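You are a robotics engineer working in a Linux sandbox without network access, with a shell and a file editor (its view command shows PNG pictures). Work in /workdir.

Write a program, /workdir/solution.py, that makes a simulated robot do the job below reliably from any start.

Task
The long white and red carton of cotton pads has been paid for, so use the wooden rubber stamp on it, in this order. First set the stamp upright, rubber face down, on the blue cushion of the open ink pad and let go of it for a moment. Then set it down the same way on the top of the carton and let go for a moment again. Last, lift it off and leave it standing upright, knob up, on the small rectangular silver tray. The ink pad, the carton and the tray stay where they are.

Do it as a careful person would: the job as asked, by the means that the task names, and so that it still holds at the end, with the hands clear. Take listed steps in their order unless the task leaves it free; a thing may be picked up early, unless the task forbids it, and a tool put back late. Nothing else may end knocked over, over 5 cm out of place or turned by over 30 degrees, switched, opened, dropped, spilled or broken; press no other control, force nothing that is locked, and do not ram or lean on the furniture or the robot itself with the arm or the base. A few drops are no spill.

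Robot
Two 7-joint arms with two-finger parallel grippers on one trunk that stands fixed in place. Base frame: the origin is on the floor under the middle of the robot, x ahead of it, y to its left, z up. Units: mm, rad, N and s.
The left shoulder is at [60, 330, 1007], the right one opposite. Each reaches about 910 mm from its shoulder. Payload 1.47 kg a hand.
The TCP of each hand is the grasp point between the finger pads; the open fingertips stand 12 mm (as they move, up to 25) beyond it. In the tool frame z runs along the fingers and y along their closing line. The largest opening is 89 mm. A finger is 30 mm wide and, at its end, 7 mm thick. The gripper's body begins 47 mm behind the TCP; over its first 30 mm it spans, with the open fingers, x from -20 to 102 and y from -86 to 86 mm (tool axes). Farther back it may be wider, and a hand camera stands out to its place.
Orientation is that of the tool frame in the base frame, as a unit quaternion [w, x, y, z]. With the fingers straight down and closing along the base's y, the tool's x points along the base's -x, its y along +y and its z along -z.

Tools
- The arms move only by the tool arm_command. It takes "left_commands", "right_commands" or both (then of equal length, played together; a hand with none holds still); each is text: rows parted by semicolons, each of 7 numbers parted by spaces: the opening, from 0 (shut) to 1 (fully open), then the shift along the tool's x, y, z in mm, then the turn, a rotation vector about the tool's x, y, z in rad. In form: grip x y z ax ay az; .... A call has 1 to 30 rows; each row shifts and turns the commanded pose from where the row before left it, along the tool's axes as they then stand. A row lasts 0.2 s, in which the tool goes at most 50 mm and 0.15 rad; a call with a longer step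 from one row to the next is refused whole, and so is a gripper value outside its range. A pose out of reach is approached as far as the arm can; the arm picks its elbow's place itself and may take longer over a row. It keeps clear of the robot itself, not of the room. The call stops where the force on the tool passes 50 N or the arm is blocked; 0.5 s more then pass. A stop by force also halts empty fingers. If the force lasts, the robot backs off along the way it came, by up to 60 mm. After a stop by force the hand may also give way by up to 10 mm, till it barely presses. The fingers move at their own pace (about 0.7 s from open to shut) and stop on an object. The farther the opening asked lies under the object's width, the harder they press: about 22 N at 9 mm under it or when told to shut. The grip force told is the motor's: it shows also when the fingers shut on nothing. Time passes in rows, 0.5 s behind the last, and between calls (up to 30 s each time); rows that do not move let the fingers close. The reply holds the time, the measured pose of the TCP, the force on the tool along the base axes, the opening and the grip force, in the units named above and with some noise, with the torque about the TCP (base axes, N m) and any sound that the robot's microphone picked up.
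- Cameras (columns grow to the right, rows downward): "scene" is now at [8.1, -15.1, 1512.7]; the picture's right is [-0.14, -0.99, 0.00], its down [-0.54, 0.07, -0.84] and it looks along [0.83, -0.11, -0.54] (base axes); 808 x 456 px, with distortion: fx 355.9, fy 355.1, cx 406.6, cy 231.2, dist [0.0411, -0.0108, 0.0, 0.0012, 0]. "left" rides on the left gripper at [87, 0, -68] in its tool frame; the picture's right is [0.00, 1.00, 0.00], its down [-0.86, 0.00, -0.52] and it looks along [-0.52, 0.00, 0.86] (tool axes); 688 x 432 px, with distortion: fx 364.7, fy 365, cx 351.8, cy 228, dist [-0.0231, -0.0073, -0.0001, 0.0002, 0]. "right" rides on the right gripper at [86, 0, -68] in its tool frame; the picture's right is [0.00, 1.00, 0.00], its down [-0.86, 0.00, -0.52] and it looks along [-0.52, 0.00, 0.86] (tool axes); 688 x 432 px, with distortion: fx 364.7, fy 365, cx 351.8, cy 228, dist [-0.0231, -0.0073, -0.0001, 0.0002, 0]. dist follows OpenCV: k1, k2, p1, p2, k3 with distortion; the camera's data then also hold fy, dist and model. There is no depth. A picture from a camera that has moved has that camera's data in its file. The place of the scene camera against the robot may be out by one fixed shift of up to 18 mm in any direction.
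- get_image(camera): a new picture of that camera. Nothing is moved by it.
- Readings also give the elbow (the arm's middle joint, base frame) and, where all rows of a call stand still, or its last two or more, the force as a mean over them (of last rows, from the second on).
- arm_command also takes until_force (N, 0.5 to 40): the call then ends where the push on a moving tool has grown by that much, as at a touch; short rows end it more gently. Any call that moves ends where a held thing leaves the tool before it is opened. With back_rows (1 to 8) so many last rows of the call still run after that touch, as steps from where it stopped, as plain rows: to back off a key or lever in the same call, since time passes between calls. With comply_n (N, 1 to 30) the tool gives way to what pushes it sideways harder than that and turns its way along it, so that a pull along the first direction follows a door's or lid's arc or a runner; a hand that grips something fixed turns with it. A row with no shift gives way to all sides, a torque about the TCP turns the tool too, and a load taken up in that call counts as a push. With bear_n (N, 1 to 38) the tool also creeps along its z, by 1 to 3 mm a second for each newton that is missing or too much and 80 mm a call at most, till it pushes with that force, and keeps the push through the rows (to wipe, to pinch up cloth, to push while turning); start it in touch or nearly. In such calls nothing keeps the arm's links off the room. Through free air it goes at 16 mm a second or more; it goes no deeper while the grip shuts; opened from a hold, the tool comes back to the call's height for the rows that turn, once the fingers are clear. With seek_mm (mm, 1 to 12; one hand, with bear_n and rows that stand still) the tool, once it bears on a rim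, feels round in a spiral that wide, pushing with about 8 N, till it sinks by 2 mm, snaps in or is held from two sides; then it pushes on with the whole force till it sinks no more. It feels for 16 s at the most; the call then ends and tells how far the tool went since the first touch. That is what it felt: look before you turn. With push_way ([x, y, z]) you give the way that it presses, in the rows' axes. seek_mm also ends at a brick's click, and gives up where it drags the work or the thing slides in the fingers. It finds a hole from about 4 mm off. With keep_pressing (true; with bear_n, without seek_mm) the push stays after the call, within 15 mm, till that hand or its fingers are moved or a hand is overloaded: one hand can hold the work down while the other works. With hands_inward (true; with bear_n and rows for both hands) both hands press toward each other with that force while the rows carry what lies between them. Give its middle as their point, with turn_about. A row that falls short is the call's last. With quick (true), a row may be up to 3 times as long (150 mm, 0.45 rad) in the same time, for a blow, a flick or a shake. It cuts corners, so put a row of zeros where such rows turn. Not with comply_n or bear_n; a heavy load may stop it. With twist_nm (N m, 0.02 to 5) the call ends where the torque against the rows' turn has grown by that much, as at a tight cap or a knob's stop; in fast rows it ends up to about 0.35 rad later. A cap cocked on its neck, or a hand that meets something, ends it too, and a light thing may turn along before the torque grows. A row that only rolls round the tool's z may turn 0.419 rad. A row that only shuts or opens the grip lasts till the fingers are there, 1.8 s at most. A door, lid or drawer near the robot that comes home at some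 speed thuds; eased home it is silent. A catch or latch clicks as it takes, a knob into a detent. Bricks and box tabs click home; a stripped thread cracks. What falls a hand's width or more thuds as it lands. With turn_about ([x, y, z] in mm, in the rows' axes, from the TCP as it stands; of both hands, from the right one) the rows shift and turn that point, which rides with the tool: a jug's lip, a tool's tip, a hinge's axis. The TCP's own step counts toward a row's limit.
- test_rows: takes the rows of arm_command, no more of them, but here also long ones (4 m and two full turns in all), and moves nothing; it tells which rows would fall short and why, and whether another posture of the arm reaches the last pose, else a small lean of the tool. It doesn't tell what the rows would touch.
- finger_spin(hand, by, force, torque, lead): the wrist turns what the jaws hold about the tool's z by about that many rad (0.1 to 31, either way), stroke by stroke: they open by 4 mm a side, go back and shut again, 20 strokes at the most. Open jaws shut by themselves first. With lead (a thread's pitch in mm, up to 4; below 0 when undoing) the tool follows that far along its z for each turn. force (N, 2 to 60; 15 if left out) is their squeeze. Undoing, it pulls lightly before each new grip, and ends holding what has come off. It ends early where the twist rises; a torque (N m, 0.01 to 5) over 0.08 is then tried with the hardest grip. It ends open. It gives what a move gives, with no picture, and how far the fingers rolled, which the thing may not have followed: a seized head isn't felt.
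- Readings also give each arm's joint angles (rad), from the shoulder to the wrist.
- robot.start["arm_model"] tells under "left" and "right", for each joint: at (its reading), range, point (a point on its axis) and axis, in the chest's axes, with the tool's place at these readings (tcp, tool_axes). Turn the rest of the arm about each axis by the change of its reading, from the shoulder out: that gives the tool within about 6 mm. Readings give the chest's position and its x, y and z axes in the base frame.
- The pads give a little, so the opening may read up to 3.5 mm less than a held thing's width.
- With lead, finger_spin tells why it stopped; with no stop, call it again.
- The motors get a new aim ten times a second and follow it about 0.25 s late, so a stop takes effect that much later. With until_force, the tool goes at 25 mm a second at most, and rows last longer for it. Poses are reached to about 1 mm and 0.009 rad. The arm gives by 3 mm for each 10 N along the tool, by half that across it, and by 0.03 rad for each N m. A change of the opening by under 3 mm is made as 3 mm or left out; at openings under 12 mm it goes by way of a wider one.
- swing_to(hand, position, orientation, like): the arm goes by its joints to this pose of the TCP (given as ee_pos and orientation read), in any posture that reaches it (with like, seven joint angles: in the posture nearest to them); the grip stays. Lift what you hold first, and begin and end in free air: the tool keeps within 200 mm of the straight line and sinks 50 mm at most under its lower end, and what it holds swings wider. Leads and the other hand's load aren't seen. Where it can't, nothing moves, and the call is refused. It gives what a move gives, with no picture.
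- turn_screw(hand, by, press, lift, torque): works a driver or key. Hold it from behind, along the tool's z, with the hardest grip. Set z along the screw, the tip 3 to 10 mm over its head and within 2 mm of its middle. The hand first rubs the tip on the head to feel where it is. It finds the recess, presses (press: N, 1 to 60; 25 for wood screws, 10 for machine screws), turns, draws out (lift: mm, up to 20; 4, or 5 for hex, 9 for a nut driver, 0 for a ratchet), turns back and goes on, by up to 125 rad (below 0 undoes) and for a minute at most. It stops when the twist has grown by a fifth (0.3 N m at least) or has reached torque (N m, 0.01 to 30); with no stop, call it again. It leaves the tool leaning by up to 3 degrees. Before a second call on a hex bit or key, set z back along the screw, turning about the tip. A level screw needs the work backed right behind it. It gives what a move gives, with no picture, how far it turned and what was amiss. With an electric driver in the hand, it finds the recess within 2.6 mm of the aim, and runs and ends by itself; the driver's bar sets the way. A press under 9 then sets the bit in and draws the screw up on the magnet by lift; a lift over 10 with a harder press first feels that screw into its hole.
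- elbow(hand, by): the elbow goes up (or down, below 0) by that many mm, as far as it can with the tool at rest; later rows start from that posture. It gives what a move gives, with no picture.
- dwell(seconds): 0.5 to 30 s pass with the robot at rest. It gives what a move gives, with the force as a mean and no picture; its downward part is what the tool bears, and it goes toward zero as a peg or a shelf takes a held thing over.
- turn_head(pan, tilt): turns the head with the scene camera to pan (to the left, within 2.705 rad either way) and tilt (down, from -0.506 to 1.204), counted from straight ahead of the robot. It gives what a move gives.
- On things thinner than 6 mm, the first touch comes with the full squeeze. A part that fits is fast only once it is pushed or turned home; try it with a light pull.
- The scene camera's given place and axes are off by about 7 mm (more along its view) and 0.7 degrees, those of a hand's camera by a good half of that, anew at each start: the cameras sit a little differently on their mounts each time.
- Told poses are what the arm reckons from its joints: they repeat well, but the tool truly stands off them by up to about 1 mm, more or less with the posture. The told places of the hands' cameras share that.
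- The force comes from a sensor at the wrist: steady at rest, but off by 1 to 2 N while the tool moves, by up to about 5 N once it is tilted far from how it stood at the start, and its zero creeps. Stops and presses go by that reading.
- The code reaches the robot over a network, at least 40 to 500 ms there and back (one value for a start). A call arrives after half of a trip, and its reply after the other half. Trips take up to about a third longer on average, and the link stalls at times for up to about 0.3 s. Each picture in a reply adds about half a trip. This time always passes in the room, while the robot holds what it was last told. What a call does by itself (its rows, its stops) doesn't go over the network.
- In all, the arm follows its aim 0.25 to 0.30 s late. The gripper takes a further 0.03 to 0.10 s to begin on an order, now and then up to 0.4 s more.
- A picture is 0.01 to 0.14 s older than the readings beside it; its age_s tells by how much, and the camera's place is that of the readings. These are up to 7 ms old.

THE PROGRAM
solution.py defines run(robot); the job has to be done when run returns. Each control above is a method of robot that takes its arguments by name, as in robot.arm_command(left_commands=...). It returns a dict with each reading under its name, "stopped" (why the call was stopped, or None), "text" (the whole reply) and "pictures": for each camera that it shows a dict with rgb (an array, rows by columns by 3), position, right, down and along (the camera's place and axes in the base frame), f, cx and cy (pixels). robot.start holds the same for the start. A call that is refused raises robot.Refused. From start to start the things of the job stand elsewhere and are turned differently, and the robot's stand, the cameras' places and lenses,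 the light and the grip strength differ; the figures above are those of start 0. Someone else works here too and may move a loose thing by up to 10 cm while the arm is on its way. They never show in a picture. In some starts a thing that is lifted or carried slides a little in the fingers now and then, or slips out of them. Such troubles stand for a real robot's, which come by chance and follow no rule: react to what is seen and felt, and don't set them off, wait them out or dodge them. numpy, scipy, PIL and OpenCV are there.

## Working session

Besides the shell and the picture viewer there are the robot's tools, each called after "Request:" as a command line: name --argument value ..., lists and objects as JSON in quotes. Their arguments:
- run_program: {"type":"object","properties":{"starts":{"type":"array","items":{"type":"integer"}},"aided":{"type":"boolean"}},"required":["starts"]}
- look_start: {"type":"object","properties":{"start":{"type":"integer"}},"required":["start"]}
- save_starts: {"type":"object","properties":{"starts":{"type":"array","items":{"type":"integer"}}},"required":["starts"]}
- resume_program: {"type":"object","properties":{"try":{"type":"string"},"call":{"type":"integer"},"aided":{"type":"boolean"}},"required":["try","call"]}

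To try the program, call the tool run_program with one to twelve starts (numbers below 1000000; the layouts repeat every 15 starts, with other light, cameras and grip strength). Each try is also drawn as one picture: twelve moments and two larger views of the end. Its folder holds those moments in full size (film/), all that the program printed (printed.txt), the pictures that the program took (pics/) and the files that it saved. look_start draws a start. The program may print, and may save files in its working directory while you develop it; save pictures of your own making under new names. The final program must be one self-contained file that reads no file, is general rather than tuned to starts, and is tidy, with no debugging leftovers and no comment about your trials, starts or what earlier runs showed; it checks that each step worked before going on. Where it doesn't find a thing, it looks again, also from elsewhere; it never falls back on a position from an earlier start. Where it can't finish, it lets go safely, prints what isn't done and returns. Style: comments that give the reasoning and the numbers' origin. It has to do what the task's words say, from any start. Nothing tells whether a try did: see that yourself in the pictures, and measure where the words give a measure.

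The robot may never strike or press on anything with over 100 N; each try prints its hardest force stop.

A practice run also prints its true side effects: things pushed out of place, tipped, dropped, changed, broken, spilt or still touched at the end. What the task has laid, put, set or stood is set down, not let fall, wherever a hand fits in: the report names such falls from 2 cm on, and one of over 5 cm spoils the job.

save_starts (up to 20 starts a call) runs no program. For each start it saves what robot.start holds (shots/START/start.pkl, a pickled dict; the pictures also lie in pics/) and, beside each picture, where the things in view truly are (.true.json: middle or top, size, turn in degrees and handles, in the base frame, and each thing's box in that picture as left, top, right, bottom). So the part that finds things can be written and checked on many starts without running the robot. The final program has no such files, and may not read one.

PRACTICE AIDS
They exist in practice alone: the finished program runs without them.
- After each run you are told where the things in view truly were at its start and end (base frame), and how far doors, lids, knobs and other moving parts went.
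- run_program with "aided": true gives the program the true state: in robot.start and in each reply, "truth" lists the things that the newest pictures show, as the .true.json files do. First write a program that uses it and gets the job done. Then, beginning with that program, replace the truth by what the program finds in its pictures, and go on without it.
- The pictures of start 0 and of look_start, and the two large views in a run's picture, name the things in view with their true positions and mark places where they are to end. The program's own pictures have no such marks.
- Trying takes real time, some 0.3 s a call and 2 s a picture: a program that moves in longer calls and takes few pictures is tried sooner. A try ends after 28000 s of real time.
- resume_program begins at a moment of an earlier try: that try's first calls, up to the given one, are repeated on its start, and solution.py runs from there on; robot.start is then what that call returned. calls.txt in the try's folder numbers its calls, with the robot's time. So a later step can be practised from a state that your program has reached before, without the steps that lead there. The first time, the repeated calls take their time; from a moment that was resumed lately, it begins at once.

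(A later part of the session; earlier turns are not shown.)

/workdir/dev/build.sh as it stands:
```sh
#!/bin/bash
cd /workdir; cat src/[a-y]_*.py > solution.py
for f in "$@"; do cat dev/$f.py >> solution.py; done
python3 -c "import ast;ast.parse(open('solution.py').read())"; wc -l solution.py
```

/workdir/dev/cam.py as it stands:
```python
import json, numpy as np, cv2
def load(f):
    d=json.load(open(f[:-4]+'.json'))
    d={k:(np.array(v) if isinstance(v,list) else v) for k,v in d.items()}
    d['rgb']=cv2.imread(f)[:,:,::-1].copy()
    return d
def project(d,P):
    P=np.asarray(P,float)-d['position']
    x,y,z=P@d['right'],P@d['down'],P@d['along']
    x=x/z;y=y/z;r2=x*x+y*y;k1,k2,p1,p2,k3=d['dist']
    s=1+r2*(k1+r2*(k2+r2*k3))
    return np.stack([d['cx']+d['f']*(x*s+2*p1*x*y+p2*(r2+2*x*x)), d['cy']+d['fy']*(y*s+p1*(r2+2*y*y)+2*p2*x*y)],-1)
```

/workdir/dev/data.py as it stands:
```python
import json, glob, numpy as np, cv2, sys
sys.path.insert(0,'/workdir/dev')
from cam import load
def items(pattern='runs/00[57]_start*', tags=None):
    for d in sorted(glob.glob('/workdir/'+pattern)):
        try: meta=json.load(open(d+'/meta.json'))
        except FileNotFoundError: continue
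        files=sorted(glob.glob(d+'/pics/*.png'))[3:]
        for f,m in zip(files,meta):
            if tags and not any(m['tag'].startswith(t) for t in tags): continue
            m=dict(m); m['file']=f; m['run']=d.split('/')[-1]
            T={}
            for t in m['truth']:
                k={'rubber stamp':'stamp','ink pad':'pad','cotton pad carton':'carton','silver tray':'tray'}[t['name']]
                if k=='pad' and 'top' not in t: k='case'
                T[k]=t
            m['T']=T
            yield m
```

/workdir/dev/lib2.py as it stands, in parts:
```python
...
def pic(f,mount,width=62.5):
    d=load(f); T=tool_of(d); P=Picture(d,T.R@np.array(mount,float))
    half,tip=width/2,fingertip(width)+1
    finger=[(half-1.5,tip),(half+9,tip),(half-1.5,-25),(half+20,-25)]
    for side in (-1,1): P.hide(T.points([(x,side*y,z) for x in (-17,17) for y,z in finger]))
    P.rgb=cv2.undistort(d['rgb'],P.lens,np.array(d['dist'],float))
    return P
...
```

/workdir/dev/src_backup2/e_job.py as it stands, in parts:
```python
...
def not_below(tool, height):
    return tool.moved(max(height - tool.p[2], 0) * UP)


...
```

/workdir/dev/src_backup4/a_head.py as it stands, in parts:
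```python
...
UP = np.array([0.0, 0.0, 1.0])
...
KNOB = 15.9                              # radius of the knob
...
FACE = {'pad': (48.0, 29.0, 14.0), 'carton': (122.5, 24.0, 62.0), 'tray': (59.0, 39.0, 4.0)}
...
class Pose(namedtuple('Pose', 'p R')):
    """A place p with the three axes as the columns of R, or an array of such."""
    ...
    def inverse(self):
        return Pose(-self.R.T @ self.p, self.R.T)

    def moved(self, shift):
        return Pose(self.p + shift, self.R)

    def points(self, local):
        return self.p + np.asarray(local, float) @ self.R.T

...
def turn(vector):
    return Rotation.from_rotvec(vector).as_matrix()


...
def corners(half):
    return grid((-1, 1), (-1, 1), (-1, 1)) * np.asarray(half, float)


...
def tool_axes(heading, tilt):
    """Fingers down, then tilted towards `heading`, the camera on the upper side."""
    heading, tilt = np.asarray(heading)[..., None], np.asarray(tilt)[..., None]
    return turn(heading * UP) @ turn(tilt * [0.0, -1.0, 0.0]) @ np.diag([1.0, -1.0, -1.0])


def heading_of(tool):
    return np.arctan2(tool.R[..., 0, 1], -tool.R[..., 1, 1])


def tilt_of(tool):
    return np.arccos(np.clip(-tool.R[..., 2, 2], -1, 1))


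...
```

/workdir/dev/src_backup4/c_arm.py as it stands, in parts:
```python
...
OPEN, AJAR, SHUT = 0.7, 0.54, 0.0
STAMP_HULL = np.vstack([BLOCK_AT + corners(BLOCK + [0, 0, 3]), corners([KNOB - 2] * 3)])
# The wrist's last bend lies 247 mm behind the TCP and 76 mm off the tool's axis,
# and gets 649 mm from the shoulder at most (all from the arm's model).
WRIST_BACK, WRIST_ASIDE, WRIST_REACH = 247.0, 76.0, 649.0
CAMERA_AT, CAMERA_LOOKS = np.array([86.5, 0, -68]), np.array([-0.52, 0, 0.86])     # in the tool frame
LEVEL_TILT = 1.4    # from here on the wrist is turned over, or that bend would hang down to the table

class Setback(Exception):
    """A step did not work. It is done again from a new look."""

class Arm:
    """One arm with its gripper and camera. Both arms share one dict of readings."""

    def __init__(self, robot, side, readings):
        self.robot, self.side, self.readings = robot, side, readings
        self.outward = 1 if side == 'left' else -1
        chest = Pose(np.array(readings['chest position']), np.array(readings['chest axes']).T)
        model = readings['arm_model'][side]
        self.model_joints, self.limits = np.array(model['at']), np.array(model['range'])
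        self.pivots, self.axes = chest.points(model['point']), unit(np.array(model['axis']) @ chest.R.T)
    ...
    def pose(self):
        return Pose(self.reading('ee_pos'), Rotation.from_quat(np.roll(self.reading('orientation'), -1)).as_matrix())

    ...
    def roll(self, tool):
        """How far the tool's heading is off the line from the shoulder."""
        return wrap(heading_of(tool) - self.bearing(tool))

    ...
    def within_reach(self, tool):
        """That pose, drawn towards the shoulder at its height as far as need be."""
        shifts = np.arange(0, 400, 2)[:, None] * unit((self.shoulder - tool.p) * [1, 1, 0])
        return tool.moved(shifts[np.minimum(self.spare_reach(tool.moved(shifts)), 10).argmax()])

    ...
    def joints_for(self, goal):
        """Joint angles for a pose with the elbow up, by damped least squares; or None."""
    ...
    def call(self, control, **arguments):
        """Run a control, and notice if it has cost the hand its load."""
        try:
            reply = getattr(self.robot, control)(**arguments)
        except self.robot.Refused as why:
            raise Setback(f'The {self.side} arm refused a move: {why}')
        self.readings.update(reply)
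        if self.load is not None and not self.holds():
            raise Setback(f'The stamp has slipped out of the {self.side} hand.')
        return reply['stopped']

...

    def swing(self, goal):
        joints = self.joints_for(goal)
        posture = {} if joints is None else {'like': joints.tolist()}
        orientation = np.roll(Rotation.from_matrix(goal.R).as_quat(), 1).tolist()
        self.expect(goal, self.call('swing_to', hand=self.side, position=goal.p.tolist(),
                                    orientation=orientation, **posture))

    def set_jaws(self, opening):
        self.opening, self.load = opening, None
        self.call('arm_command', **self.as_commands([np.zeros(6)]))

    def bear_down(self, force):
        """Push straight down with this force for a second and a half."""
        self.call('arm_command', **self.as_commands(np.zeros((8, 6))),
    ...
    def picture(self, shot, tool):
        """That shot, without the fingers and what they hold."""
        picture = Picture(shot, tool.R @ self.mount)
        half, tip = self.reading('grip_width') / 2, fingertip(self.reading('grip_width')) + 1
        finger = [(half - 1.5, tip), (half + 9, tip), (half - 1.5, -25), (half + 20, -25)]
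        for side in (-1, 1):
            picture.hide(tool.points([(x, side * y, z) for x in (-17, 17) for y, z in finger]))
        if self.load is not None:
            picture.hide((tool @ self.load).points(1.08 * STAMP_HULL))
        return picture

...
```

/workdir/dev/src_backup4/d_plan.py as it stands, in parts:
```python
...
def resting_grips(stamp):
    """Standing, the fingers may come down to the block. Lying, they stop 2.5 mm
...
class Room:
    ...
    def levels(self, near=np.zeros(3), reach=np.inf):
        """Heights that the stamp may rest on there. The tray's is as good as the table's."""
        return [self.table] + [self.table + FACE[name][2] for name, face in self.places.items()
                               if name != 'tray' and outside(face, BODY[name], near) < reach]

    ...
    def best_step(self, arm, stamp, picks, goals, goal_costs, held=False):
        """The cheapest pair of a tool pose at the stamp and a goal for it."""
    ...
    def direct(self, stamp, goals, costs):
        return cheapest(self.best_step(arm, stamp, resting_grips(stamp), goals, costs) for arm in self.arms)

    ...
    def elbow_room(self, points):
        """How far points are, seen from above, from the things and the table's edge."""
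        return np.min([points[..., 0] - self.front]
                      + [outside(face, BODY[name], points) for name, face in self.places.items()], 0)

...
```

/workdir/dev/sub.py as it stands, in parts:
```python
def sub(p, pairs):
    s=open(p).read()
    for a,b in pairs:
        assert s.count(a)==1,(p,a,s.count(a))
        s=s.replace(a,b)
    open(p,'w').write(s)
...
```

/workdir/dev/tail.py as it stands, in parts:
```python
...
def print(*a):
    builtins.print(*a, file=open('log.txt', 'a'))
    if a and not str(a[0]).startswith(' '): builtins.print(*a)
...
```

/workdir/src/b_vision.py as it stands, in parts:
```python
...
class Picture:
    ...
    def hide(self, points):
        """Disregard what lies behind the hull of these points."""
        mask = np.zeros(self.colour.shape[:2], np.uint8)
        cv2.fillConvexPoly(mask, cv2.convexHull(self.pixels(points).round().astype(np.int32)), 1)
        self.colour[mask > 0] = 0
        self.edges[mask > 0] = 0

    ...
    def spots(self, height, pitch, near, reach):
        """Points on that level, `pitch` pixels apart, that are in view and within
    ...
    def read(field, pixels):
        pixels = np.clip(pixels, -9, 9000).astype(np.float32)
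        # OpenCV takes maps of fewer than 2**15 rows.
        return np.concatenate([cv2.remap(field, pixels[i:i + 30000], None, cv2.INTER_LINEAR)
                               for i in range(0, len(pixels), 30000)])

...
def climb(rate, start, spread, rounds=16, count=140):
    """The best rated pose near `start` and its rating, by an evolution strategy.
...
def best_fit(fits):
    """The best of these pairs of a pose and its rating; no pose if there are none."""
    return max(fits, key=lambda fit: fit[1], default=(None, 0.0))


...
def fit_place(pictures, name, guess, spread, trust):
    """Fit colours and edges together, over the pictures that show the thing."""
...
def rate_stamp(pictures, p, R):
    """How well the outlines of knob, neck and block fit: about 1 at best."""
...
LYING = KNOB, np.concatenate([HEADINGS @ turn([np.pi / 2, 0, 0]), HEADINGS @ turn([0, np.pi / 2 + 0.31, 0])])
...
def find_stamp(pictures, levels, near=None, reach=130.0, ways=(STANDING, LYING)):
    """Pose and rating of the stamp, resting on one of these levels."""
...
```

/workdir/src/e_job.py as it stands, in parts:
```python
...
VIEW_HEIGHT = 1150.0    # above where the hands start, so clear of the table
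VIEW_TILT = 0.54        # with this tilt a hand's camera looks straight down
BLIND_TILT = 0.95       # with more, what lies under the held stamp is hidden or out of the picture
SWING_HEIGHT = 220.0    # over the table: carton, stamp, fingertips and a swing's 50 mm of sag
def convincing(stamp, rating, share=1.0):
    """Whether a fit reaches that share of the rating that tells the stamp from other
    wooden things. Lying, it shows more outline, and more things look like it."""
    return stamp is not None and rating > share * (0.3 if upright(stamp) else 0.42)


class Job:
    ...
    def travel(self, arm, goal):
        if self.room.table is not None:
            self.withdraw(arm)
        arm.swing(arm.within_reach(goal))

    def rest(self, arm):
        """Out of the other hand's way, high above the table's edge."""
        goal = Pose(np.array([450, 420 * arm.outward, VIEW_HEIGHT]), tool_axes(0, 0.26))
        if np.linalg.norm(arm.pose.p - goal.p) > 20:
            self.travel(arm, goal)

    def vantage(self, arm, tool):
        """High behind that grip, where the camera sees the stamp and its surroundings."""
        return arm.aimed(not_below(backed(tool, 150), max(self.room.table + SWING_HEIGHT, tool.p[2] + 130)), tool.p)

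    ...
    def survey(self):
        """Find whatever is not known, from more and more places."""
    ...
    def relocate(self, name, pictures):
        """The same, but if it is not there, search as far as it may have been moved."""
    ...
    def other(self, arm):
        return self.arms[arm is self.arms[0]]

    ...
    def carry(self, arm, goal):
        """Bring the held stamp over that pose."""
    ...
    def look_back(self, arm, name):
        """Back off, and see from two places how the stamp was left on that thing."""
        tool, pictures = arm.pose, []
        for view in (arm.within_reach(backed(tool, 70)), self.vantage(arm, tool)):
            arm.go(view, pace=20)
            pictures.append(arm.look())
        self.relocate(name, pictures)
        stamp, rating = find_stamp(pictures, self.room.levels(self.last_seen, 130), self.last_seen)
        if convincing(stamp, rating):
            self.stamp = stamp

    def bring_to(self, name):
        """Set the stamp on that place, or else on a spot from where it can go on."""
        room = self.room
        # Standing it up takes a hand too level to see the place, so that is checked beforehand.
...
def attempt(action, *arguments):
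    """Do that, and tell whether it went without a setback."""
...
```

View /tmp/m.png

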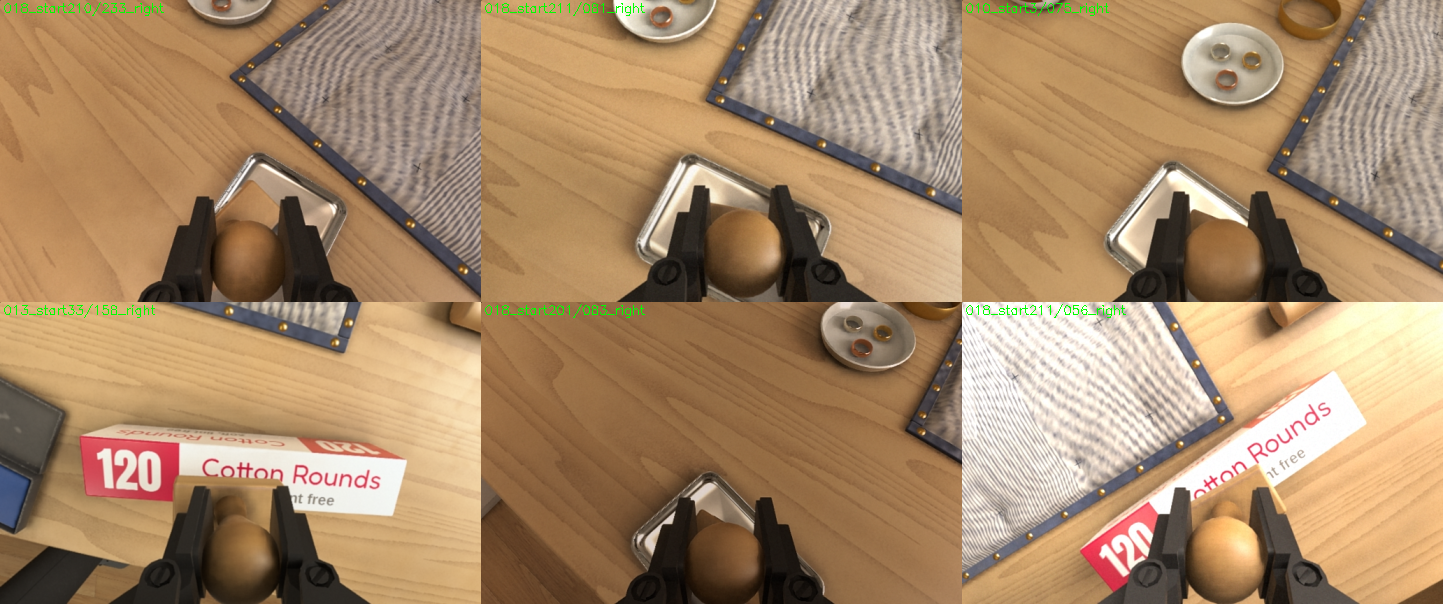

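```bash
cd /workdir; cat > dev/t39.py <<'E'
exec(open('/workdir/dev/lib2.py').read())
from data import items
rows=[]
for m in items('runs/01[0-368]_start*',('deliver',)):
    if m['load'] is None or 'stamp' not in m['T']: continue
    tool=Pose(np.array(m['pos']),Rotation.from_quat(np.roll(m['quat'],-1)).as_matrix())
    if tilt_of(tool)>0.95: continue
    S=tool@Pose(np.array(m['load'][0]),np.array(m['load'][1])); t=m['T']['stamp']
    P=pic(m['file'],m['mount'],m['width'])
    def rate(p,R):
        return rate_stamp([P],p,R)*np.exp(-(((p-S.p)@tool.R[:,1])/2.5)**2/2)
    r0=climb(rate,S,[2,2,3,0,0,0.02],8,100)[1]
    f,r=climb(rate,S,[3,3,4,.12,.12,.04],16,200)
    lean=np.degrees(np.arccos(min(f.R[2,2],1)))
    e=f.points([0,0,-23])-np.array(t['centre'])
    rows.append((t.get('tilt') or 0,lean,r0,r,np.linalg.norm(e[:2]),e[2],np.degrees(tilt_of(tool)),np.linalg.norm((f.points([0,0,-62])-S.points([0,0,-62]))[:2])))
a=np.array(rows); np.set_printoptions(suppress=True,precision=2,linewidth=150)
print('true tilt, fit lean, r0, r, exy, ez, tooltilt, footshift')
print(a[(a[:,0]>=5)|(a[:,1]>6)|(a[:,7]>6)]); print(len(a),np.percentile(a[:,4],[50,90,100]))
E
python3 dev/t39.py
```

```text
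true tilt, fit lean, r0, r, exy, ez, tooltilt, footshift
[[  0.     8.31   0.13   0.24   6.25  -7.68  15.49   1.55]
 [  0.    22.18   0.13   0.25  20.74 -29.64  15.05   9.38]
 [  1.    33.92   0.04   0.09  12.43  -0.68  51.89  32.16]
 [  1.    15.26   0.08   0.14  13.42 -33.69  22.38   6.57]
 [  0.    23.19   0.04   0.08   8.71 -21.68  45.01  24.33]
 [  0.    17.62   0.12   0.34  18.36 -46.07  14.88   8.88]
 [  0.    22.67   0.11   0.1    8.01 -10.85  30.26  23.18]
 [  0.    16.97   0.13   0.16  10.43 -16.82  14.69   1.12]
 [  0.    19.07   0.12   0.21  13.7  -20.54  14.69   1.55]
 [  0.    43.1    0.02   0.12  13.56 -10.88  51.96  40.66]
 [  4.     6.01   0.13   0.19   9.06 -20.52  15.02   6.25]
 [  3.     4.09   0.13   0.17   7.72 -15.17  14.82   6.18]
 [ 11.    44.2    0.03   0.15  22.77 -41.72  51.98  48.92]
 [  5.    20.98   0.11   0.26  10.01 -28.29  30.26   3.32]
 [  0.    20.06   0.17   0.32  20.14 -35.88  14.74  13.37]
 [  3.    50.62   0.06   0.19  19.3  -45.07  51.29  48.54]
 [  6.    10.18   0.09   0.15   7.35 -20.6   15.18  11.18]
 [  0.    29.35   0.1    0.14   9.5  -26.51  22.15  24.36]
 [  0.    26.39   0.09   0.17  12.72 -27.48  14.96  19.43]
 [  0.    17.11   0.12   0.18  17.3  -34.86  14.86  12.78]
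 [  1.    39.19   0.03   0.1   14.86 -35.34  44.89  37.03]
 [  0.    15.5    0.11   0.23  23.19 -41.82  14.96  11.88]
 [  0.    14.23   0.12   0.21  20.34 -33.87  14.54  14.65]
 [  0.    12.07   0.13   0.21  13.53 -30.8   15.52   6.62]
 [  0.     7.17   0.12   0.22   8.6  -29.67  21.97   4.13]
 [  1.    23.43   0.06   0.15  11.54 -23.09  22.16  23.28]
 [  1.    16.19   0.13   0.23  10.89 -17.93  15.43   2.89]
 [  0.     6.58   0.06   0.11   6.56  -7.61  22.03   5.65]
 [  0.    16.53   0.13   0.2   21.47 -40.5   15.24  10.92]
 [  4.    53.21   0.11   0.12  16.33 -23.33  30.46  43.76]
 [  1.     9.01   0.11   0.14   4.95 -10.61  15.52   0.88]
 [  0.    22.21   0.07   0.09  10.09 -12.69  21.57  21.38]
 [  0.    15.19   0.09   0.2    9.74 -40.34  29.99   2.01]
 [  0.     7.99   0.06   0.08   4.45 -34.39  52.05   5.99]
 [  1.    27.96   0.13   0.24  15.73 -27.26  15.08   2.67]
 [  0.     7.55   0.05   0.11   6.69  -8.58  21.89   3.72]
 [  0.    21.52   0.14   0.23  17.31 -28.34  14.94   9.37]
 [  3.    11.39   0.1    0.16   2.9  -33.77  15.3   11.53]
 [  0.     0.73   0.09   0.11  14.44 -53.56  29.9   13.51]
 [  0.    10.05   0.04   0.07   7.34 -55.4   30.44  13.36]
 [  1.    12.75   0.14   0.2    8.61 -32.04  30.38   2.42]
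 [  0.     7.21   0.08   0.11   9.89 -21.93  14.4    4.61]
 [  0.    20.71   0.11   0.22  21.23 -39.45  14.99  10.26]
 [  1.    20.52   0.09   0.21  20.78 -36.92  15.07  15.78]
 [  0.    10.69   0.08   0.13   5.72 -33.93  14.8   12.28]
 [  6.     3.75   0.02   0.13  13.7  -47.44  30.13  12.71]
 [  0.    16.57   0.14   0.32  21.74 -37.98  15.07  10.39]
 [  0.    10.98   0.04   0.12   9.21 -11.75  22.03   7.59]
 [  1.    25.49   0.07   0.11   7.73  -5.67  38.12  23.99]
 [  5.    12.61   0.06   0.07   5.88 -25.45  14.85  13.79]
 [  3.    47.41   0.03   0.15  18.26 -41.04  52.18  47.41]
 [  0.     6.22   0.14   0.22  10.98 -23.73  15.29   7.62]
 [  0.    10.68   0.13   0.18  10.87 -34.09  22.24   3.67]
 [  1.    27.26   0.12   0.24  19.03 -29.78  14.76   2.3 ]
 [  0.    10.31   0.05   0.1    5.28 -26.59  51.87  10.75]
 [  0.    23.08   0.08   0.18  15.37 -36.53  22.06   5.1 ]
 [  0.    12.84   0.03   0.06   3.55 -11.2   45.47  13.04]
 [  9.    22.18   0.1    0.24  11.05 -30.75  22.14  20.23]
 [  9.    25.71   0.1    0.32  19.71 -35.81  15.25  24.04]
 [  4.    31.97   0.03   0.09  11.65   0.87  51.88  32.06]
 [  1.     9.05   0.2    0.3    4.79  -9.83  15.13   0.87]
 [  0.     9.78   0.08   0.13   8.88 -17.53  22.35   2.92]
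 [  0.    49.79   0.01   0.23  11.41 -10.52  45.02  41.45]
 [  0.     7.36   0.12   0.17   6.    -8.06  15.04   3.6 ]
 [  0.    22.62   0.09   0.15   8.32 -18.42  22.01  21.5 ]
 [  0.    23.5    0.1    0.23  23.53 -46.21  14.86  11.79]
 [  3.     8.53   0.09   0.14   9.54 -17.05  14.96   9.39]
 [  4.    22.33   0.05   0.08  10.11 -19.    51.54  24.71]
 [  1.    29.45   0.16   0.35  16.99 -28.69  15.09   5.01]
 [  3.    17.74   0.05   0.2    9.84 -41.5   30.33   8.87]
 [  0.    10.87   0.11   0.2    7.92 -34.69  30.02   1.05]
 [  1.    19.84   0.17   0.28  16.31 -31.63  14.95   4.22]
 [  0.    14.26   0.18   0.27  22.8  -35.79  14.94  15.4 ]
 [  0.    58.66   0.11   0.16  10.99 -39.48  37.91  42.18]
 [  0.     7.77   0.12   0.18   4.67  -7.01  15.02   1.65]
 [  0.    30.98   0.02   0.13   3.74 -13.43  30.27  21.1 ]
 [  0.    16.49   0.08   0.13  10.74 -18.66  21.55  16.01]
 [  0.    10.55   0.08   0.08   2.72 -21.3   37.66   9.2 ]
 [  0.    15.39   0.08   0.17  16.58 -38.34  14.97   7.09]
 [  2.     9.05   0.08   0.16  13.85 -29.88  14.7    9.49]
 [  1.     7.01   0.14   0.2    6.03  -7.49  14.8    1.92]
 [  3.    11.71   0.06   0.14  10.55 -22.51  15.79   6.36]
 [  3.    15.99   0.08   0.25  13.11 -47.17  22.24   8.8 ]
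 [  1.     7.38   0.13   0.2    8.12 -18.53  14.72   5.52]
 [  0.    14.65   0.07   0.1    7.34 -25.78  22.64  13.  ]
 [  1.     7.98   0.09   0.19  10.24 -25.64  15.     6.32]
 [ 20.    21.97   0.03   0.09  13.81   4.56  52.05  36.41]
 [  2.     7.27   0.11   0.16   7.22 -19.68  21.06   2.89]
 [  3.     6.6    0.12   0.19   7.01 -18.36  15.28   3.26]
 [  4.    12.22   0.09   0.13   7.27 -14.16  22.72  10.26]
 [  9.    36.54   0.02   0.11   9.89  -7.33  45.31  31.31]]
105 [ 9.89 19.97 23.53]
```

```bash
cd /workdir; cat > dev/t40.py <<'E'
exec(open('/workdir/dev/lib2.py').read())
from data import items
import collections
res=collections.defaultdict(list); rng=np.random.default_rng(1)
for m in items('runs/01[1-368]_start*',('deliver',)):
    if m['load'] is None: continue
    tool=Pose(np.array(m['pos']),Rotation.from_quat(np.roll(m['quat'],-1)).as_matrix())
    if tilt_of(tool)>0.95: continue
    S=tool@Pose(np.array(m['load'][0]),np.array(m['load'][1]))
    P=pic(m['file'],m['mount'],m['width']); P.hide(S.points(1.08*STAMP_HULL))
    for name in FACE:
        if name not in m['T']: continue
        t=m['T'][name]; c=np.array(t.get('top',t.get('centre')),float); c[2]=800+FACE[name][2]
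        if np.linalg.norm((c-S.p)[:2])>(65 if name=='carton' else 25): continue
        faces=[Pose(c,turn(np.radians(t['yaw']+k)*UP)) for k in ((0,180) if name=='carton' else (0,))]
        f,r=best_fit(fit_place([P],name,F,[4,4,0,0,0,.025],.8) for F in faces)
        res[name,'true'].append((r,np.linalg.norm(f.p-c)))
        for k in range(4):
            a=rng.uniform(0,7); d=rng.uniform(25,100)*np.array([np.cos(a),np.sin(a),0])
            g,q=fit_place([P],name,f.moved(d),[4,4,0,0,0,.025],.8)
            if np.linalg.norm(g.p-f.p-d)<12: res[name,'moved'].append((q,np.linalg.norm(g.p-c)))
for k,v in res.items():
    v=np.array(sorted(v)); print(k,len(v),np.round(v[:6] if k[1]=='true' else v[-6:],2).tolist(), 'maxerr %.1f'%v[:,1].max() if k[1]=='true' else '')
E
python3 dev/t40.py
```

```text
('pad', 'true') 22 [[0.82, 3.89], [0.88, 1.79], [0.89, 1.18], [0.93, 2.33], [0.94, 1.19], [0.94, 1.07]] maxerr 3.9
('carton', 'true') 30 [[0.83, 3.43], [0.87, 0.51], [0.87, 2.3], [0.87, 0.48], [0.9, 1.44], [0.91, 0.4]] maxerr 3.4
('carton', 'moved') 45 [[0.3, 82.91], [0.37, 25.58], [0.39, 59.71], [0.49, 41.01], [0.5, 17.89], [0.87, 31.61]] 
('tray', 'true') 27 [[0.61, 4.42], [0.63, 3.15], [0.68, 11.55], [0.7, 6.78], [0.71, 1.97], [0.73, 5.32]] maxerr 11.6
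('pad', 'moved') 20 [[0.19, 84.73], [0.2, 70.0], [0.29, 46.9], [0.31, 29.08], [0.39, 30.86], [0.44, 27.59]] 
('tray', 'moved') 28 [[0.33, 45.23], [0.35, 41.8], [0.36, 56.58], [0.42, 38.5], [0.47, 29.06], [0.52, 33.33]] 
```

```bash
cd /workdir; cat > /tmp/e7.py <<'E'
exec(open('dev/sub.py').read())
sub('src/c_arm.py', [
('''class Arm:
''', '''class Refusal(Setback):
    """The robot would not make a move, and nothing has moved."""


class Arm:
'''),
("raise Setback(f'The {self.side} arm refused a move: {why}')", "raise Refusal(f'The {self.side} arm refused a move: {why}')"),
('''    def swing(self, goal):
        joints = self.joints_for(goal)
''', '''    def swing(self, goal):
        """Go by the joints. Where the hand has too far to both roll and tilt, the
        robot finds no way; then it is first rolled, with the wrist in its usual bend."""
        try:
            self.swing_directly(goal)
        except Refusal:
            between = not_below(Pose((self.pose.p + goal.p) / 2, tool_axes(heading_of(goal), VIEW_TILT)), goal.p[2])
            self.swing_directly(self.within_reach(between))
            self.swing_directly(goal)

    def swing_directly(self, goal):
        joints = self.joints_for(goal)
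'''),
('''LEVEL_TILT = 1.4    #''', '''VIEW_TILT = 0.54    # with this tilt a hand's camera looks straight down
LEVEL_TILT = 1.4    #'''),
])
sub('src/e_job.py', [
("VIEW_TILT = 0.54        # with this tilt a hand's camera looks straight down\n", ""),
('''        self.relocate(name, pictures)
        stamp, rating = find_stamp(pictures, self.room.levels(self.last_seen, 130), self.last_seen)
        if convincing(stamp, rating):
            self.stamp = stamp
''', '''        stamp, rating = find_stamp(pictures, self.room.levels(self.last_seen, 130), self.last_seen)
        if convincing(stamp, rating):
            self.stamp = stamp
            for picture in pictures:
                picture.hide(stamp.points(STAMP_HULL))
        self.relocate(name, pictures)
'''),
("picture.hide(stamp.points(STAMP_HULL))", "picture.hide(stamp.points(STAMP_OUTLINE))"),
])
sub('src/c_arm.py', [
("picture.hide((tool @ self.load).points(1.08 * STAMP_HULL))", "picture.hide((tool @ self.load).points(STAMP_OUTLINE))"),
("corners([KNOB - 2] * 3)])\n", "corners([KNOB - 2] * 3)])\nSTAMP_OUTLINE = 1.08 * STAMP_HULL   # what it hides in a picture, with room for the fit's error\n"),
])
E
python3 /tmp/e7.py
cat > dev/tail_carry.py <<'E'


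def run(robot):
    job = Job(robot)
    job.survey()
    Arm.holds = lambda self: True
    rng = np.random.default_rng(int(job.stamp.p[0]))
    real = job.stamp
    done = 0
    for k in range(200):
        if done >= 12: break
        name = ['carton', 'tray', 'pad'][k % 3]
        p = np.array([job.room.front + rng.uniform(30, 240), rng.uniform(-450, 350), job.room.table + KNOB])
        st = Pose(p, LYING[1][rng.integers(len(LYING[1]))])
        if job.room.elbow_room(st.points(STAMP_HULL)).min() < 5: continue
        step = job.room.direct(st, *job.room.spots(name))
        if not step.arm: continue
        arm = step.arm
        a, b = st @ step.grip, step.goal @ step.grip
        if abs(arm.roll(a) - arm.roll(b)) < 1.6 or (done % 3 and tilt_of(b) < LEVEL_TILT): continue
        done += 1
        a = a.moved(90 * UP)
        print(f"  TAKE {step.arm.side} cost {step.cost:.1f} tilt {np.degrees(tilt_of(a)):.0f}/{np.degrees(tilt_of(b)):.0f} roll {np.degrees(step.arm.roll(a)):.0f}/{np.degrees(step.arm.roll(b)):.0f}")
        def go():
            job.rest(job.other(arm))
            job.travel(arm, job.vantage(arm, a))
            arm.go(arm.within_reach(a))
            arm.load = step.grip.inverse()
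            job.carry(arm, step.goal.moved(60 * UP))
        print('  RESULT', attempt(go))
        arm.load = None
E
dev/build.sh tail tail_carry; awk 'length>120{print FILENAME": "FNR": "length}' src/*.py
```

```text
1467 solution.py
```

Request:
run_program --starts '[210,205,202]' --aided true

```text
start 210: the program ran to its end; ended at 124 s after 41 calls; force stops 0; side effects: none; picture: runs/019_start210/film.png
truly, at the start (base frame, mm): rubber stamp middle [758.0, -297.0, 839.0], turned 78.0 degrees; ink pad top [694.0, -6.0, 814.0], turned -16.0 degrees; cotton pad carton middle [645.0, -417.0, 831.0], turned -68.0 degrees; silver tray top [772.0, 187.0, 804.0], turned 13.0 degrees; ink pad middle [704.0, 29.0, 808.0], turned -16.0 degrees; silver display tray middle [772.0, 187.0, 804.0], turned 13.0 degrees
truly, at the end (base frame, mm): rubber stamp middle [758.0, -297.0, 839.0], turned 78.0 degrees; ink pad top [694.0, -6.0, 814.0], turned -16.0 degrees; cotton pad carton middle [645.0, -417.0, 831.0], turned -68.0 degrees; silver tray top [772.0, 187.0, 804.0], turned 13.0 degrees; silver display tray middle [772.0, 187.0, 804.0], turned 13.0 degrees; ink pad middle [704.0, 29.0, 808.0], turned -16.0 degrees; copper ring middle [922.0, 395.0, 807.0], turned -90.0 degrees; gold ring middle [956.0, 386.0, 807.0], turned -90.0 degrees; ring dish middle [940.0, 400.0, 808.0], turned -90.0 degrees; silver ring middle [948.0, 418.0, 807.0], turned -90.0 degrees; polishing cloth middle [968.0, -40.0, 813.0], its own corners [[1030.0, -55.0, 811.0], [1012.0, 6.0, 815.0], [899.0, -7.0, 811.0], [921.0, -89.0, 811.0]], 46% lying open; gold chain spool middle [1074.0, 49.0, 834.0], turned -90.0 degrees; brass bangle middle [1050.0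, 365.0, 808.0], turned -90.0 degrees; silver chain spool middle [1081.0, -32.0, 829.0], turned -90.0 degrees; punch case lid middle [1176.0, 64.0, 857.0], turned to -0.0 degrees (shut 0.0, open 105.0); letter punch case middle [1174.0, 63.0, 824.0], turned -79.0 degrees
truly, parts that move: copper wire reel turns from 0 (shut) to 360 (open) degrees: 0 at the start, 0 to 0 on the way, 0 at the end; coil winder crank turns from 0 (shut) to 360 (open) degrees: 0 at the start, 0 to 0 on the way, 0 at the end; punch case lid turns from 0 (shut) to 105 (open) degrees: -0 at the start, -0 to -0 on the way, -0 at the end

start 205: the program ran to its end; ended at 79 s after 26 calls; force stops 0; side effects: none; picture: runs/019_start205/film.png
truly, at the start (base frame, mm): rubber stamp middle [564.0, -261.0, 839.0], turned 57.0 degrees; ink pad top [616.0, -103.0, 814.0], turned -105.0 degrees; cotton pad carton middle [763.0, -605.0, 831.0], turned -93.0 degrees; silver tray top [645.0, 325.0, 804.0], turned 67.0 degrees; ink pad middle [651.0, -112.0, 808.0], turned -105.0 degrees; silver display tray middle [645.0, 325.0, 804.0], turned 67.0 degrees
truly, at the end (base frame, mm): rubber stamp middle [564.0, -261.0, 839.0], turned 57.0 degrees; ink pad top [616.0, -103.0, 814.0], turned -105.0 degrees; cotton pad carton middle [763.0, -605.0, 831.0], turned -93.0 degrees; silver tray top [645.0, 325.0, 804.0], turned 67.0 degrees; coil winder crank middle [1003.0, -620.0, 903.0], turned to 0.0 degrees (shut 0.0, open 360.0); hammer middle [875.0, -750.0, 816.0], turned -90.0 degrees; punch guide middle [1035.0, -795.0, 836.0], turned to -0.0 degrees (shut 0.0, open 100.0); stamping jig middle [1030.0, -795.0, 821.0], turned -90.0 degrees; silver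 display tray middle [645.0, 325.0, 804.0], turned 67.0 degrees; clear cord bag middle [1001.0, -252.0, 822.0]; leather offcut middle [1097.0, -354.0, 811.0]; hole press ram middle [1020.0, -950.0, 921.0], slid to 0.0 (shut 0.0, open 28.0); suede lace card middle [1038.0, -249.0, 837.0], turned -90.0 degrees
truly, parts that move: punch case lid turns from 0 (shut) to 105 (open) degrees: -0 at the start, -0 to -0 on the way, -0 at the end; coil winder crank turns from 0 (shut) to 360 (open) degrees: 0 at the start, 0 to 0 on the way, 0 at the end; copper wire reel turns from 0 (shut) to 360 (open) degrees: 0 at the start, 0 to 0 on the way, 0 at the end; punch guide turns from 0 (shut) to 100 (open) degrees: -0 at the start, -0 to -0 on the way, -0 at the end; hole press ram slides from 0 (shut) to 28 (open) mm: 0 at the start, 0 to 0 on the way, 0 at the end

start 202: the program ran to its end; ended at 83 s after 27 calls; force stops 0; side effects: none; picture: runs/019_start202/film.png
truly, at the start (base frame, mm): rubber stamp middle [596.0, 13.0, 839.0], turned -38.0 degrees; ink pad top [664.0, 284.0, 814.0], turned -72.0 degrees; cotton pad carton middle [626.0, -149.0, 831.0], turned -39.0 degrees; silver tray top [669.0, 450.0, 804.0], turned 171.0 degrees; ink pad middle [698.0, 296.0, 808.0], turned -72.0 degrees
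truly, at the end (base frame, mm): rubber stamp middle [596.0, 13.0, 839.0], turned -38.0 degrees; ink pad top [664.0, 284.0, 814.0], turned -72.0 degrees; cotton pad carton middle [626.0, -149.0, 831.0], turned -39.0 degrees; silver tray top [669.0, 450.0, 804.0], turned 171.0 degrees; polishing cloth middle [918.0, -90.0, 813.0], its own corners [[980.0, -105.0, 811.0], [962.0, -44.0, 815.0], [849.0, -57.0, 811.0], [871.0, -139.0, 811.0]], 46% lying open; rouge cloth middle [924.0, -85.0, 813.0], its own corners [[989.0, -98.0, 813.0], [970.0, -44.0, 813.0], [861.0, -73.0, 814.0], [875.0, -128.0, 813.0]], 100% lying open; silver display tray middle [669.0, 450.0, 804.0], turned 171.0 degrees; clear cord bag middle [1001.0, -202.0, 822.0]; suede lace card middle [1038.0, -199.0, 837.0], turned -90.0 degrees; ink pad middle [698.0, 296.0, 808.0], turned -72.0 degrees; leather cord card middle [1030.0, -185.0, 817.0], turned -90.0 degrees; silver chain spool middle [1031.0, -82.0, 829.0], turned -90.0 degrees
```

```bash
cd /workdir; for r in 210 205 202; do sed -n '/TAKE/,$p' runs/019_start$r/log.txt | sed 's/ F=.* q=/ q=/; s/, /,/g' | cut -c1-130; done
```

```text
  TAKE right cost 13.9 tilt 22/68 roll -144/21
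    47.1 l swing1  p=[450.6,420.3,1150.6] h-0 t15 q=[-0.23,-0.44,-0.03,2.02,0.05,1.31,-0.26] 
    50.2 r swing1  p=[707.0,-255.8,1061.0] h-135 t22 q=[0.09,0.38,-0.08,1.38,0.32,1.12,2.28] 
    52.0 r arm_c5  p=[746.6,-216.3,922.2] h-135 t22 q=[0.14,0.61,-0.05,1.43,0.36,0.83,2.25] 
    52.9 r arm_c1  p=[746.6,-216.7,922.7] h-135 t22 q=[0.14,0.61,-0.05,1.43,0.36,0.83,2.25] 
     can_follow 33 True
    59.9 r arm_c30  p=[762.9,127.7,927.7] h33 t53 q=[0.3,0.99,0.38,1.18,-0.52,0.12,0.36] 
    62.4 r arm_c5  p=[764.9,175.4,928.0] h57 t68 q=[0.08,1.46,1.18,0.94,-0.65,0.17,-0.43] 
  RESULT True
  TAKE right cost 19.5 tilt 5/95 roll 135/36
    64.9 r arm_c5  p=[724.0,101.2,1020.8] h57 t68 q=[-0.28,1.15,1.2,1.45,-0.72,0.1,-0.2] 
    68.3 r swing1  p=[676.3,-341.9,1069.1] h135 t5 q=[-0.04,0.69,0.0,0.75,0.06,1.76,-2.39] 
    70.7 r arm_c5  p=[683.7,-333.7,919.6] h135 t5 q=[-0.04,0.63,0.02,1.29,0.05,1.29,-2.4] 
    72.8 r arm_c3  p=[683.8,-333.8,953.1] h135 t5 q=[-0.04,0.61,0.02,1.21,0.05,1.38,-2.39] 
    74.4 r arm_c4  p=[683.5,-332.7,1051.4] h135 t5 q=[-0.05,0.69,0.04,0.81,0.04,1.7,-2.37] 
    77.6 r swing1  p=[687.7,-17.0,1051.2] h62 t95 q=[0.18,0.44,0.07,1.84,2.14,1.09,-2.47] 
    79.1 r arm_c4  p=[687.5,-16.5,951.7] h62 t95 q=[0.17,0.62,0.07,1.84,2.19,1.2,-2.62] 
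  RESULT True
  TAKE right cost 15.7 tilt 5/95 roll -103/36
    82.1 r arm_c7  p=[645.2,-95.0,1021.3] h62 t95 q=[0.06,0.33,0.02,2.09,2.06,1.27,-2.51] 
    87.9 r swing1  p=[687.0,-285.2,1068.3] h-100 t5 q=[0.11,0.69,-0.01,0.77,-0.08,1.7,1.83] 
    89.6 r arm_c5  p=[696.7,-295.8,920.9] h-100 t5 q=[0.07,0.65,0.02,1.26,-0.1,1.26,1.87] 
    90.5 r arm_c1  p=[696.8,-296.4,922.7] h-100 t5 q=[0.07,0.65,0.02,1.25,-0.1,1.27,1.87] 
    92.3 r arm_c5  p=[696.6,-297.0,1051.3] h-100 t5 q=[0.08,0.71,0.0,0.78,-0.09,1.67,1.83] 
    98.0 r swing1  p=[687.8,-16.9,1050.7] h62 t95 q=[0.18,0.44,0.07,1.84,2.14,1.1,-2.47] 
    99.6 r arm_c4  p=[687.1,-16.5,951.8] h62 t95 q=[0.17,0.62,0.06,1.84,2.18,1.2,-2.63] 
  RESULT True
  TAKE left cost 11.6 tilt 28/80 roll -168/10
   101.7 r arm_c7  p=[645.5,-95.9,1021.3] h62 t95 q=[0.06,0.33,0.01,2.08,2.06,1.27,-2.51] 
   105.1 r swing1  p=[449.8,-420.7,1150.0] h0 t15 q=[-0.23,-0.44,-0.03,2.02,0.06,1.31,-0.27] 
   108.9 l swing1  p=[642.5,297.3,1055.4] h-170 t28 q=[0.09,0.02,0.0,1.95,-0.19,0.71,-2.76] 
   111.6 l arm_c6  p=[710.8,309.6,922.9] h-170 t28 q=[0.06,0.37,-0.02,1.87,-0.23,0.44,-2.73] 
   112.5 l arm_c1  p=[710.9,309.7,922.9] h-170 t28 q=[0.06,0.37,-0.02,1.87,-0.23,0.44,-2.73] 
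     can_follow 24 True
   119.3 l arm_c30  p=[739.3,234.3,924.5] h-65 t30 q=[0.0,0.62,0.02,1.41,0.57,0.95,-1.42] 
   124.4 l arm_c18  p=[756.1,188.1,924.5] h-2 t80 q=[-0.4,1.21,1.09,1.82,0.26,-1.18,-1.07] 
  RESULT True
  TAKE right cost 12.8 tilt 28/80 roll 104/-10
    46.8 l swing1  p=[450.9,419.6,1150.4] h-0 t15 q=[-0.22,-0.44,-0.03,2.02,0.05,1.31,-0.26] 
    50.6 r swing1  p=[693.1,-135.1,1054.9] h115 t28 q=[0.44,0.78,0.09,0.74,-0.56,1.65,-1.54] 
    52.4 r arm_c6  p=[735.8,-194.5,922.6] h115 t28 q=[0.3,0.8,0.09,1.08,-0.57,1.27,-1.48] 
    53.2 r arm_c1  p=[736.0,-194.3,922.6] h115 t28 q=[0.3,0.8,0.08,1.08,-0.57,1.27,-1.48] 
     can_follow 31 True
    60.0 r arm_c30  p=[660.1,302.6,925.6] h41 t76 q=[0.9,1.27,0.03,0.88,0.53,-0.39,-0.47] 
    61.5 r arm_c1  p=[638.9,317.2,926.3] h38 t80 q=[1.03,1.36,-0.16,0.77,0.77,-0.43,-0.5] 
  RESULT True
  TAKE right cost 15.8 tilt 22/86 roll 61/-70
    64.8 r arm_c7  p=[567.6,264.2,1020.5] h38 t80 q=[0.92,0.79,0.15,1.54,0.61,-0.7,-0.53] 
    68.9 r swing1  p=[636.4,-247.6,1061.5] h71 t15 q=[0.2,0.43,0.08,1.21,-0.29,1.57,-0.95] 
    71.4 r arm_c6  p=[689.9,-288.7,922.2] h65 t22 q=[0.18,0.85,0.02,0.92,-0.32,1.6,-0.92] 
    72.2 r arm_c1  p=[689.9,-288.7,922.3] h65 t22 q=[0.18,0.85,0.02,0.92,-0.32,1.6,-0.92] 
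    73.8 r arm_c5  p=[655.3,-292.3,1050.6] h65 t22 q=[0.2,0.76,0.0,0.71,-0.33,1.9,-1.0] 
    77.9 r swing1  p=[766.5,-587.8,1052.1] h-90 t86 q=[-0.02,1.04,-0.02,0.81,-1.5,1.51,2.02] 
    79.2 r arm_c3  p=[766.3,-587.9,982.1] h-90 t86 q=[-0.01,1.12,-0.04,0.84,-1.49,1.49,2.12] 
  RESULT True
  TAKE left cost 14.0 tilt 22/86 roll 86/-60
    45.8 r swing1  p=[449.7,-420.2,1149.8] h0 t15 q=[-0.23,-0.44,-0.02,2.02,0.06,1.31,-0.26] 
    48.7 l swing1  p=[620.5,54.3,1059.9] h57 t20 q=[0.34,0.66,-0.05,0.88,0.38,1.68,1.31] 
    50.6 l arm_c6  p=[643.5,-20.1,921.3] h55 t22 q=[0.42,0.94,-0.02,0.8,0.39,1.49,1.32] 
    51.5 l arm_c1  p=[643.7,-20.0,926.2] h55 t22 q=[0.42,0.94,-0.02,0.78,0.39,1.51,1.33] 
    53.1 l arm_c5  p=[608.3,2.4,1050.1] h55 t22 q=[0.39,0.76,-0.01,0.74,0.38,1.72,1.39] 
    58.6 l swing1  p=[657.0,297.5,1049.2] h-63 t86 q=[-0.33,0.35,-0.03,1.89,1.59,1.46,-2.07] 
    60.0 l arm_c4  p=[656.8,298.2,932.2] h-63 t86 q=[-0.34,0.57,-0.02,1.89,1.61,1.47,-2.3] 
  RESULT True
  TAKE right cost 16.0 tilt 5/95 roll -166/34
    62.8 l arm_c6  p=[618.0,379.5,1020.5] h-63 t86 q=[-0.46,0.4,-0.09,1.9,1.48,1.62,-2.14] 
    65.7 l swing1  p=[450.2,419.8,1149.9] h0 t15 q=[-0.24,-0.44,-0.02,2.02,0.06,1.31,-0.26] 
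    70.1 r swing1  p=[607.2,-57.4,1068.1] h-140 t5 q=[0.51,0.68,-0.09,0.76,0.03,1.78,2.89] 
    71.9 r arm_c6  p=[630.5,-49.6,918.4] h-140 t5 q=[0.48,0.71,-0.02,1.15,-0.01,1.37,2.9] 
    73.2 r arm_c3  p=[630.0,-50.1,951.3] h-140 t5 q=[0.48,0.7,-0.02,1.07,-0.0,1.46,2.9] 
    74.7 r arm_c4  p=[615.6,-57.5,1049.8] h-140 t5 q=[0.48,0.7,-0.03,0.79,0.0,1.74,2.9] 
    81.8 r swing1  p=[617.3,-158.0,1049.7] h51 t95 q=[0.04,0.1,-0.05,2.3,2.15,1.22,-2.71] 
    83.2 r arm_c3  p=[617.4,-158.6,984.8] h51 t95 q=[0.03,0.26,-0.05,2.31,2.18,1.32,-2.84] 
  RESULT True
```

```bash
cd /workdir; cat > dev/tail_carry.py <<'E'


def run(robot):
    job = Job(robot)
    job.survey()
    Arm.holds = lambda self: True
    arm = job.arms[1]
    job.rest(job.other(arm))
    for yaw in (-15.6, -35, -60):
        st = Pose(np.array([714.4, -287.9, 816.7]), turn(np.radians(yaw) * UP) @ turn([np.pi / 2, 0, 0]))
        step = job.room.best_step(arm, st, resting_grips(st), *job.room.spots('carton'))
        if not step.arm: continue
        a, b = (st @ step.grip).moved(90 * UP), step.goal @ step.grip
        print(f"  TAKE {step.arm.side} cost {step.cost:.1f} tilt {np.degrees(tilt_of(a)):.0f}/{np.degrees(tilt_of(b)):.0f} roll {np.degrees(step.arm.roll(a)):.0f}/{np.degrees(step.arm.roll(b)):.0f}")
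        def go():
            job.travel(arm, job.vantage(arm, a))
            arm.go(arm.within_reach(a))
            arm.load = step.grip.inverse()
            job.carry(arm, step.goal.moved(30 * UP))
        print('  RESULT', attempt(go))
        arm.load = None
E
dev/build.sh tail tail_carry
```

```text
1457 solution.py
```

Request:
run_program --starts '[210]' --aided true

```text
start 210: the program ran to its end; ended at 103 s after 33 calls; force stops 0; side effects: none; picture: runs/020_start210/film.png
truly, at the start (base frame, mm): rubber stamp middle [758.0, -297.0, 839.0], turned 78.0 degrees; ink pad top [694.0, -6.0, 814.0], turned -16.0 degrees; cotton pad carton middle [645.0, -417.0, 831.0], turned -68.0 degrees; silver tray top [772.0, 187.0, 804.0], turned 13.0 degrees; ink pad middle [704.0, 29.0, 808.0], turned -16.0 degrees; silver display tray middle [772.0, 187.0, 804.0], turned 13.0 degrees
truly, at the end (base frame, mm): rubber stamp middle [758.0, -297.0, 839.0], turned 78.0 degrees; ink pad top [694.0, -6.0, 814.0], turned -16.0 degrees; cotton pad carton middle [645.0, -417.0, 831.0], turned -68.0 degrees; silver tray top [772.0, 187.0, 804.0], turned 13.0 degrees; coil winder crank middle [1053.0, -520.0, 903.0], turned to 0.0 degrees (shut 0.0, open 360.0)
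truly, parts that move: coil winder crank turns from 0 (shut) to 360 (open) degrees: 0 at the start, 0 to 0 on the way, 0 at the end; copper wire reel turns from 0 (shut) to 360 (open) degrees: 0 at the start, 0 to 0 on the way, 0 at the end
```

```bash
cd /workdir; sed -n '/TAKE/,$p' runs/020_start210/log.txt | sed 's/ F=.* q=/ q=/; s/, /,/g' | cut -c1-130
```

```text
  TAKE right cost 13.6 tilt 5/95 roll -99/31
    47.8 r swing1  p=[687.9,-278.8,1069.2] h-96 t5 q=[0.11,0.68,0.0,0.78,-0.09,1.7,1.78] 
    49.7 r arm_c6  p=[713.5,-289.5,918.1] h-96 t5 q=[0.1,0.72,-0.01,1.16,-0.08,1.28,1.78] 
    50.6 r arm_c1  p=[713.5,-289.4,917.6] h-96 t5 q=[0.1,0.72,-0.01,1.16,-0.08,1.28,1.78] 
    52.3 r arm_c5  p=[700.0,-290.0,1050.8] h-96 t5 q=[0.11,0.73,-0.02,0.76,-0.07,1.67,1.75] 
    58.2 r swing1  p=[632.0,-420.5,1050.8] h22 t95 q=[-0.38,0.06,-0.05,2.35,2.22,1.18,-2.75] 
    59.8 r arm_c4  p=[632.6,-421.0,960.8] h22 t95 q=[-0.45,0.29,-0.01,2.35,2.26,1.33,-2.93] 
  RESULT True
  TAKE right cost 14.6 tilt 5/95 roll -129/31
    61.8 r arm_c7  p=[549.9,-455.2,1021.9] h22 t95 q=[-0.54,-0.02,-0.12,2.55,2.05,1.35,-2.78] 
    68.3 r swing1  p=[677.0,-282.3,1068.7] h-125 t5 q=[0.12,0.68,-0.02,0.78,-0.06,1.74,2.28] 
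    70.2 r arm_c6  p=[713.4,-288.2,919.6] h-125 t5 q=[0.11,0.77,-0.03,1.05,-0.04,1.37,2.27] 
    71.2 r arm_c1  p=[713.0,-288.0,919.2] h-125 t5 q=[0.11,0.77,-0.03,1.06,-0.05,1.37,2.27] 
    73.0 r arm_c5  p=[687.4,-289.8,1051.7] h-125 t5 q=[0.09,0.72,0.0,0.76,-0.07,1.72,2.26] 
    79.4 r swing1  p=[632.6,-421.0,1051.1] h22 t95 q=[-0.36,0.06,-0.07,2.35,2.24,1.17,-2.58] 
    80.9 r arm_c4  p=[632.2,-419.9,961.3] h22 t95 q=[-0.44,0.28,-0.01,2.36,2.28,1.33,-2.76] 
  RESULT True
  TAKE right cost 15.4 tilt 5/95 roll -154/31
    83.2 r arm_c7  p=[548.8,-452.5,1021.0] h22 t95 q=[-0.53,-0.04,-0.11,2.57,2.07,1.34,-2.61] 
    90.0 r swing1  p=[670.1,-285.7,1068.6] h-150 t5 q=[0.13,0.68,-0.09,0.78,0.01,1.77,2.68] 
    92.0 r arm_c6  p=[712.9,-288.3,918.7] h-150 t5 q=[0.09,0.8,-0.02,1.0,-0.01,1.42,2.69] 
    92.9 r arm_c1  p=[712.9,-288.2,919.1] h-150 t5 q=[0.09,0.8,-0.02,1.0,-0.01,1.42,2.69] 
    94.8 r arm_c5  p=[681.2,-290.2,1051.2] h-150 t5 q=[0.1,0.72,-0.04,0.76,-0.0,1.74,2.68] 
   101.5 r swing1  p=[632.2,-420.3,1051.1] h22 t95 q=[-0.35,0.06,-0.08,2.35,2.24,1.17,-2.58] 
   103.0 r arm_c4  p=[632.9,-421.4,961.0] h22 t95 q=[-0.44,0.29,-0.02,2.36,2.28,1.33,-2.76] 
  RESULT True
```

```bash
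cd /workdir; grep -n " 13[6-9]\.\| 14[0-2]\." runs/018_start210/calls.txt; ls shots | head -30 | tr '\n' ' '
```

```text
60:60 136.1 s arm_command
61:61 138.0 s arm_command
62:62 140.0 s arm_command
63:63 141.1 s arm_command
64:64 141.2 s test_rows
65:65 142.2 s arm_command
0 1 10 11 12 13 14 2 3 4 5 6 7 8 9 
```

Request:
save_starts --starts '[210]'

```text
shots/210: start.pkl, pics/000_scene.true.json, pics/000_right.true.json, pics/000_left.true.json
```

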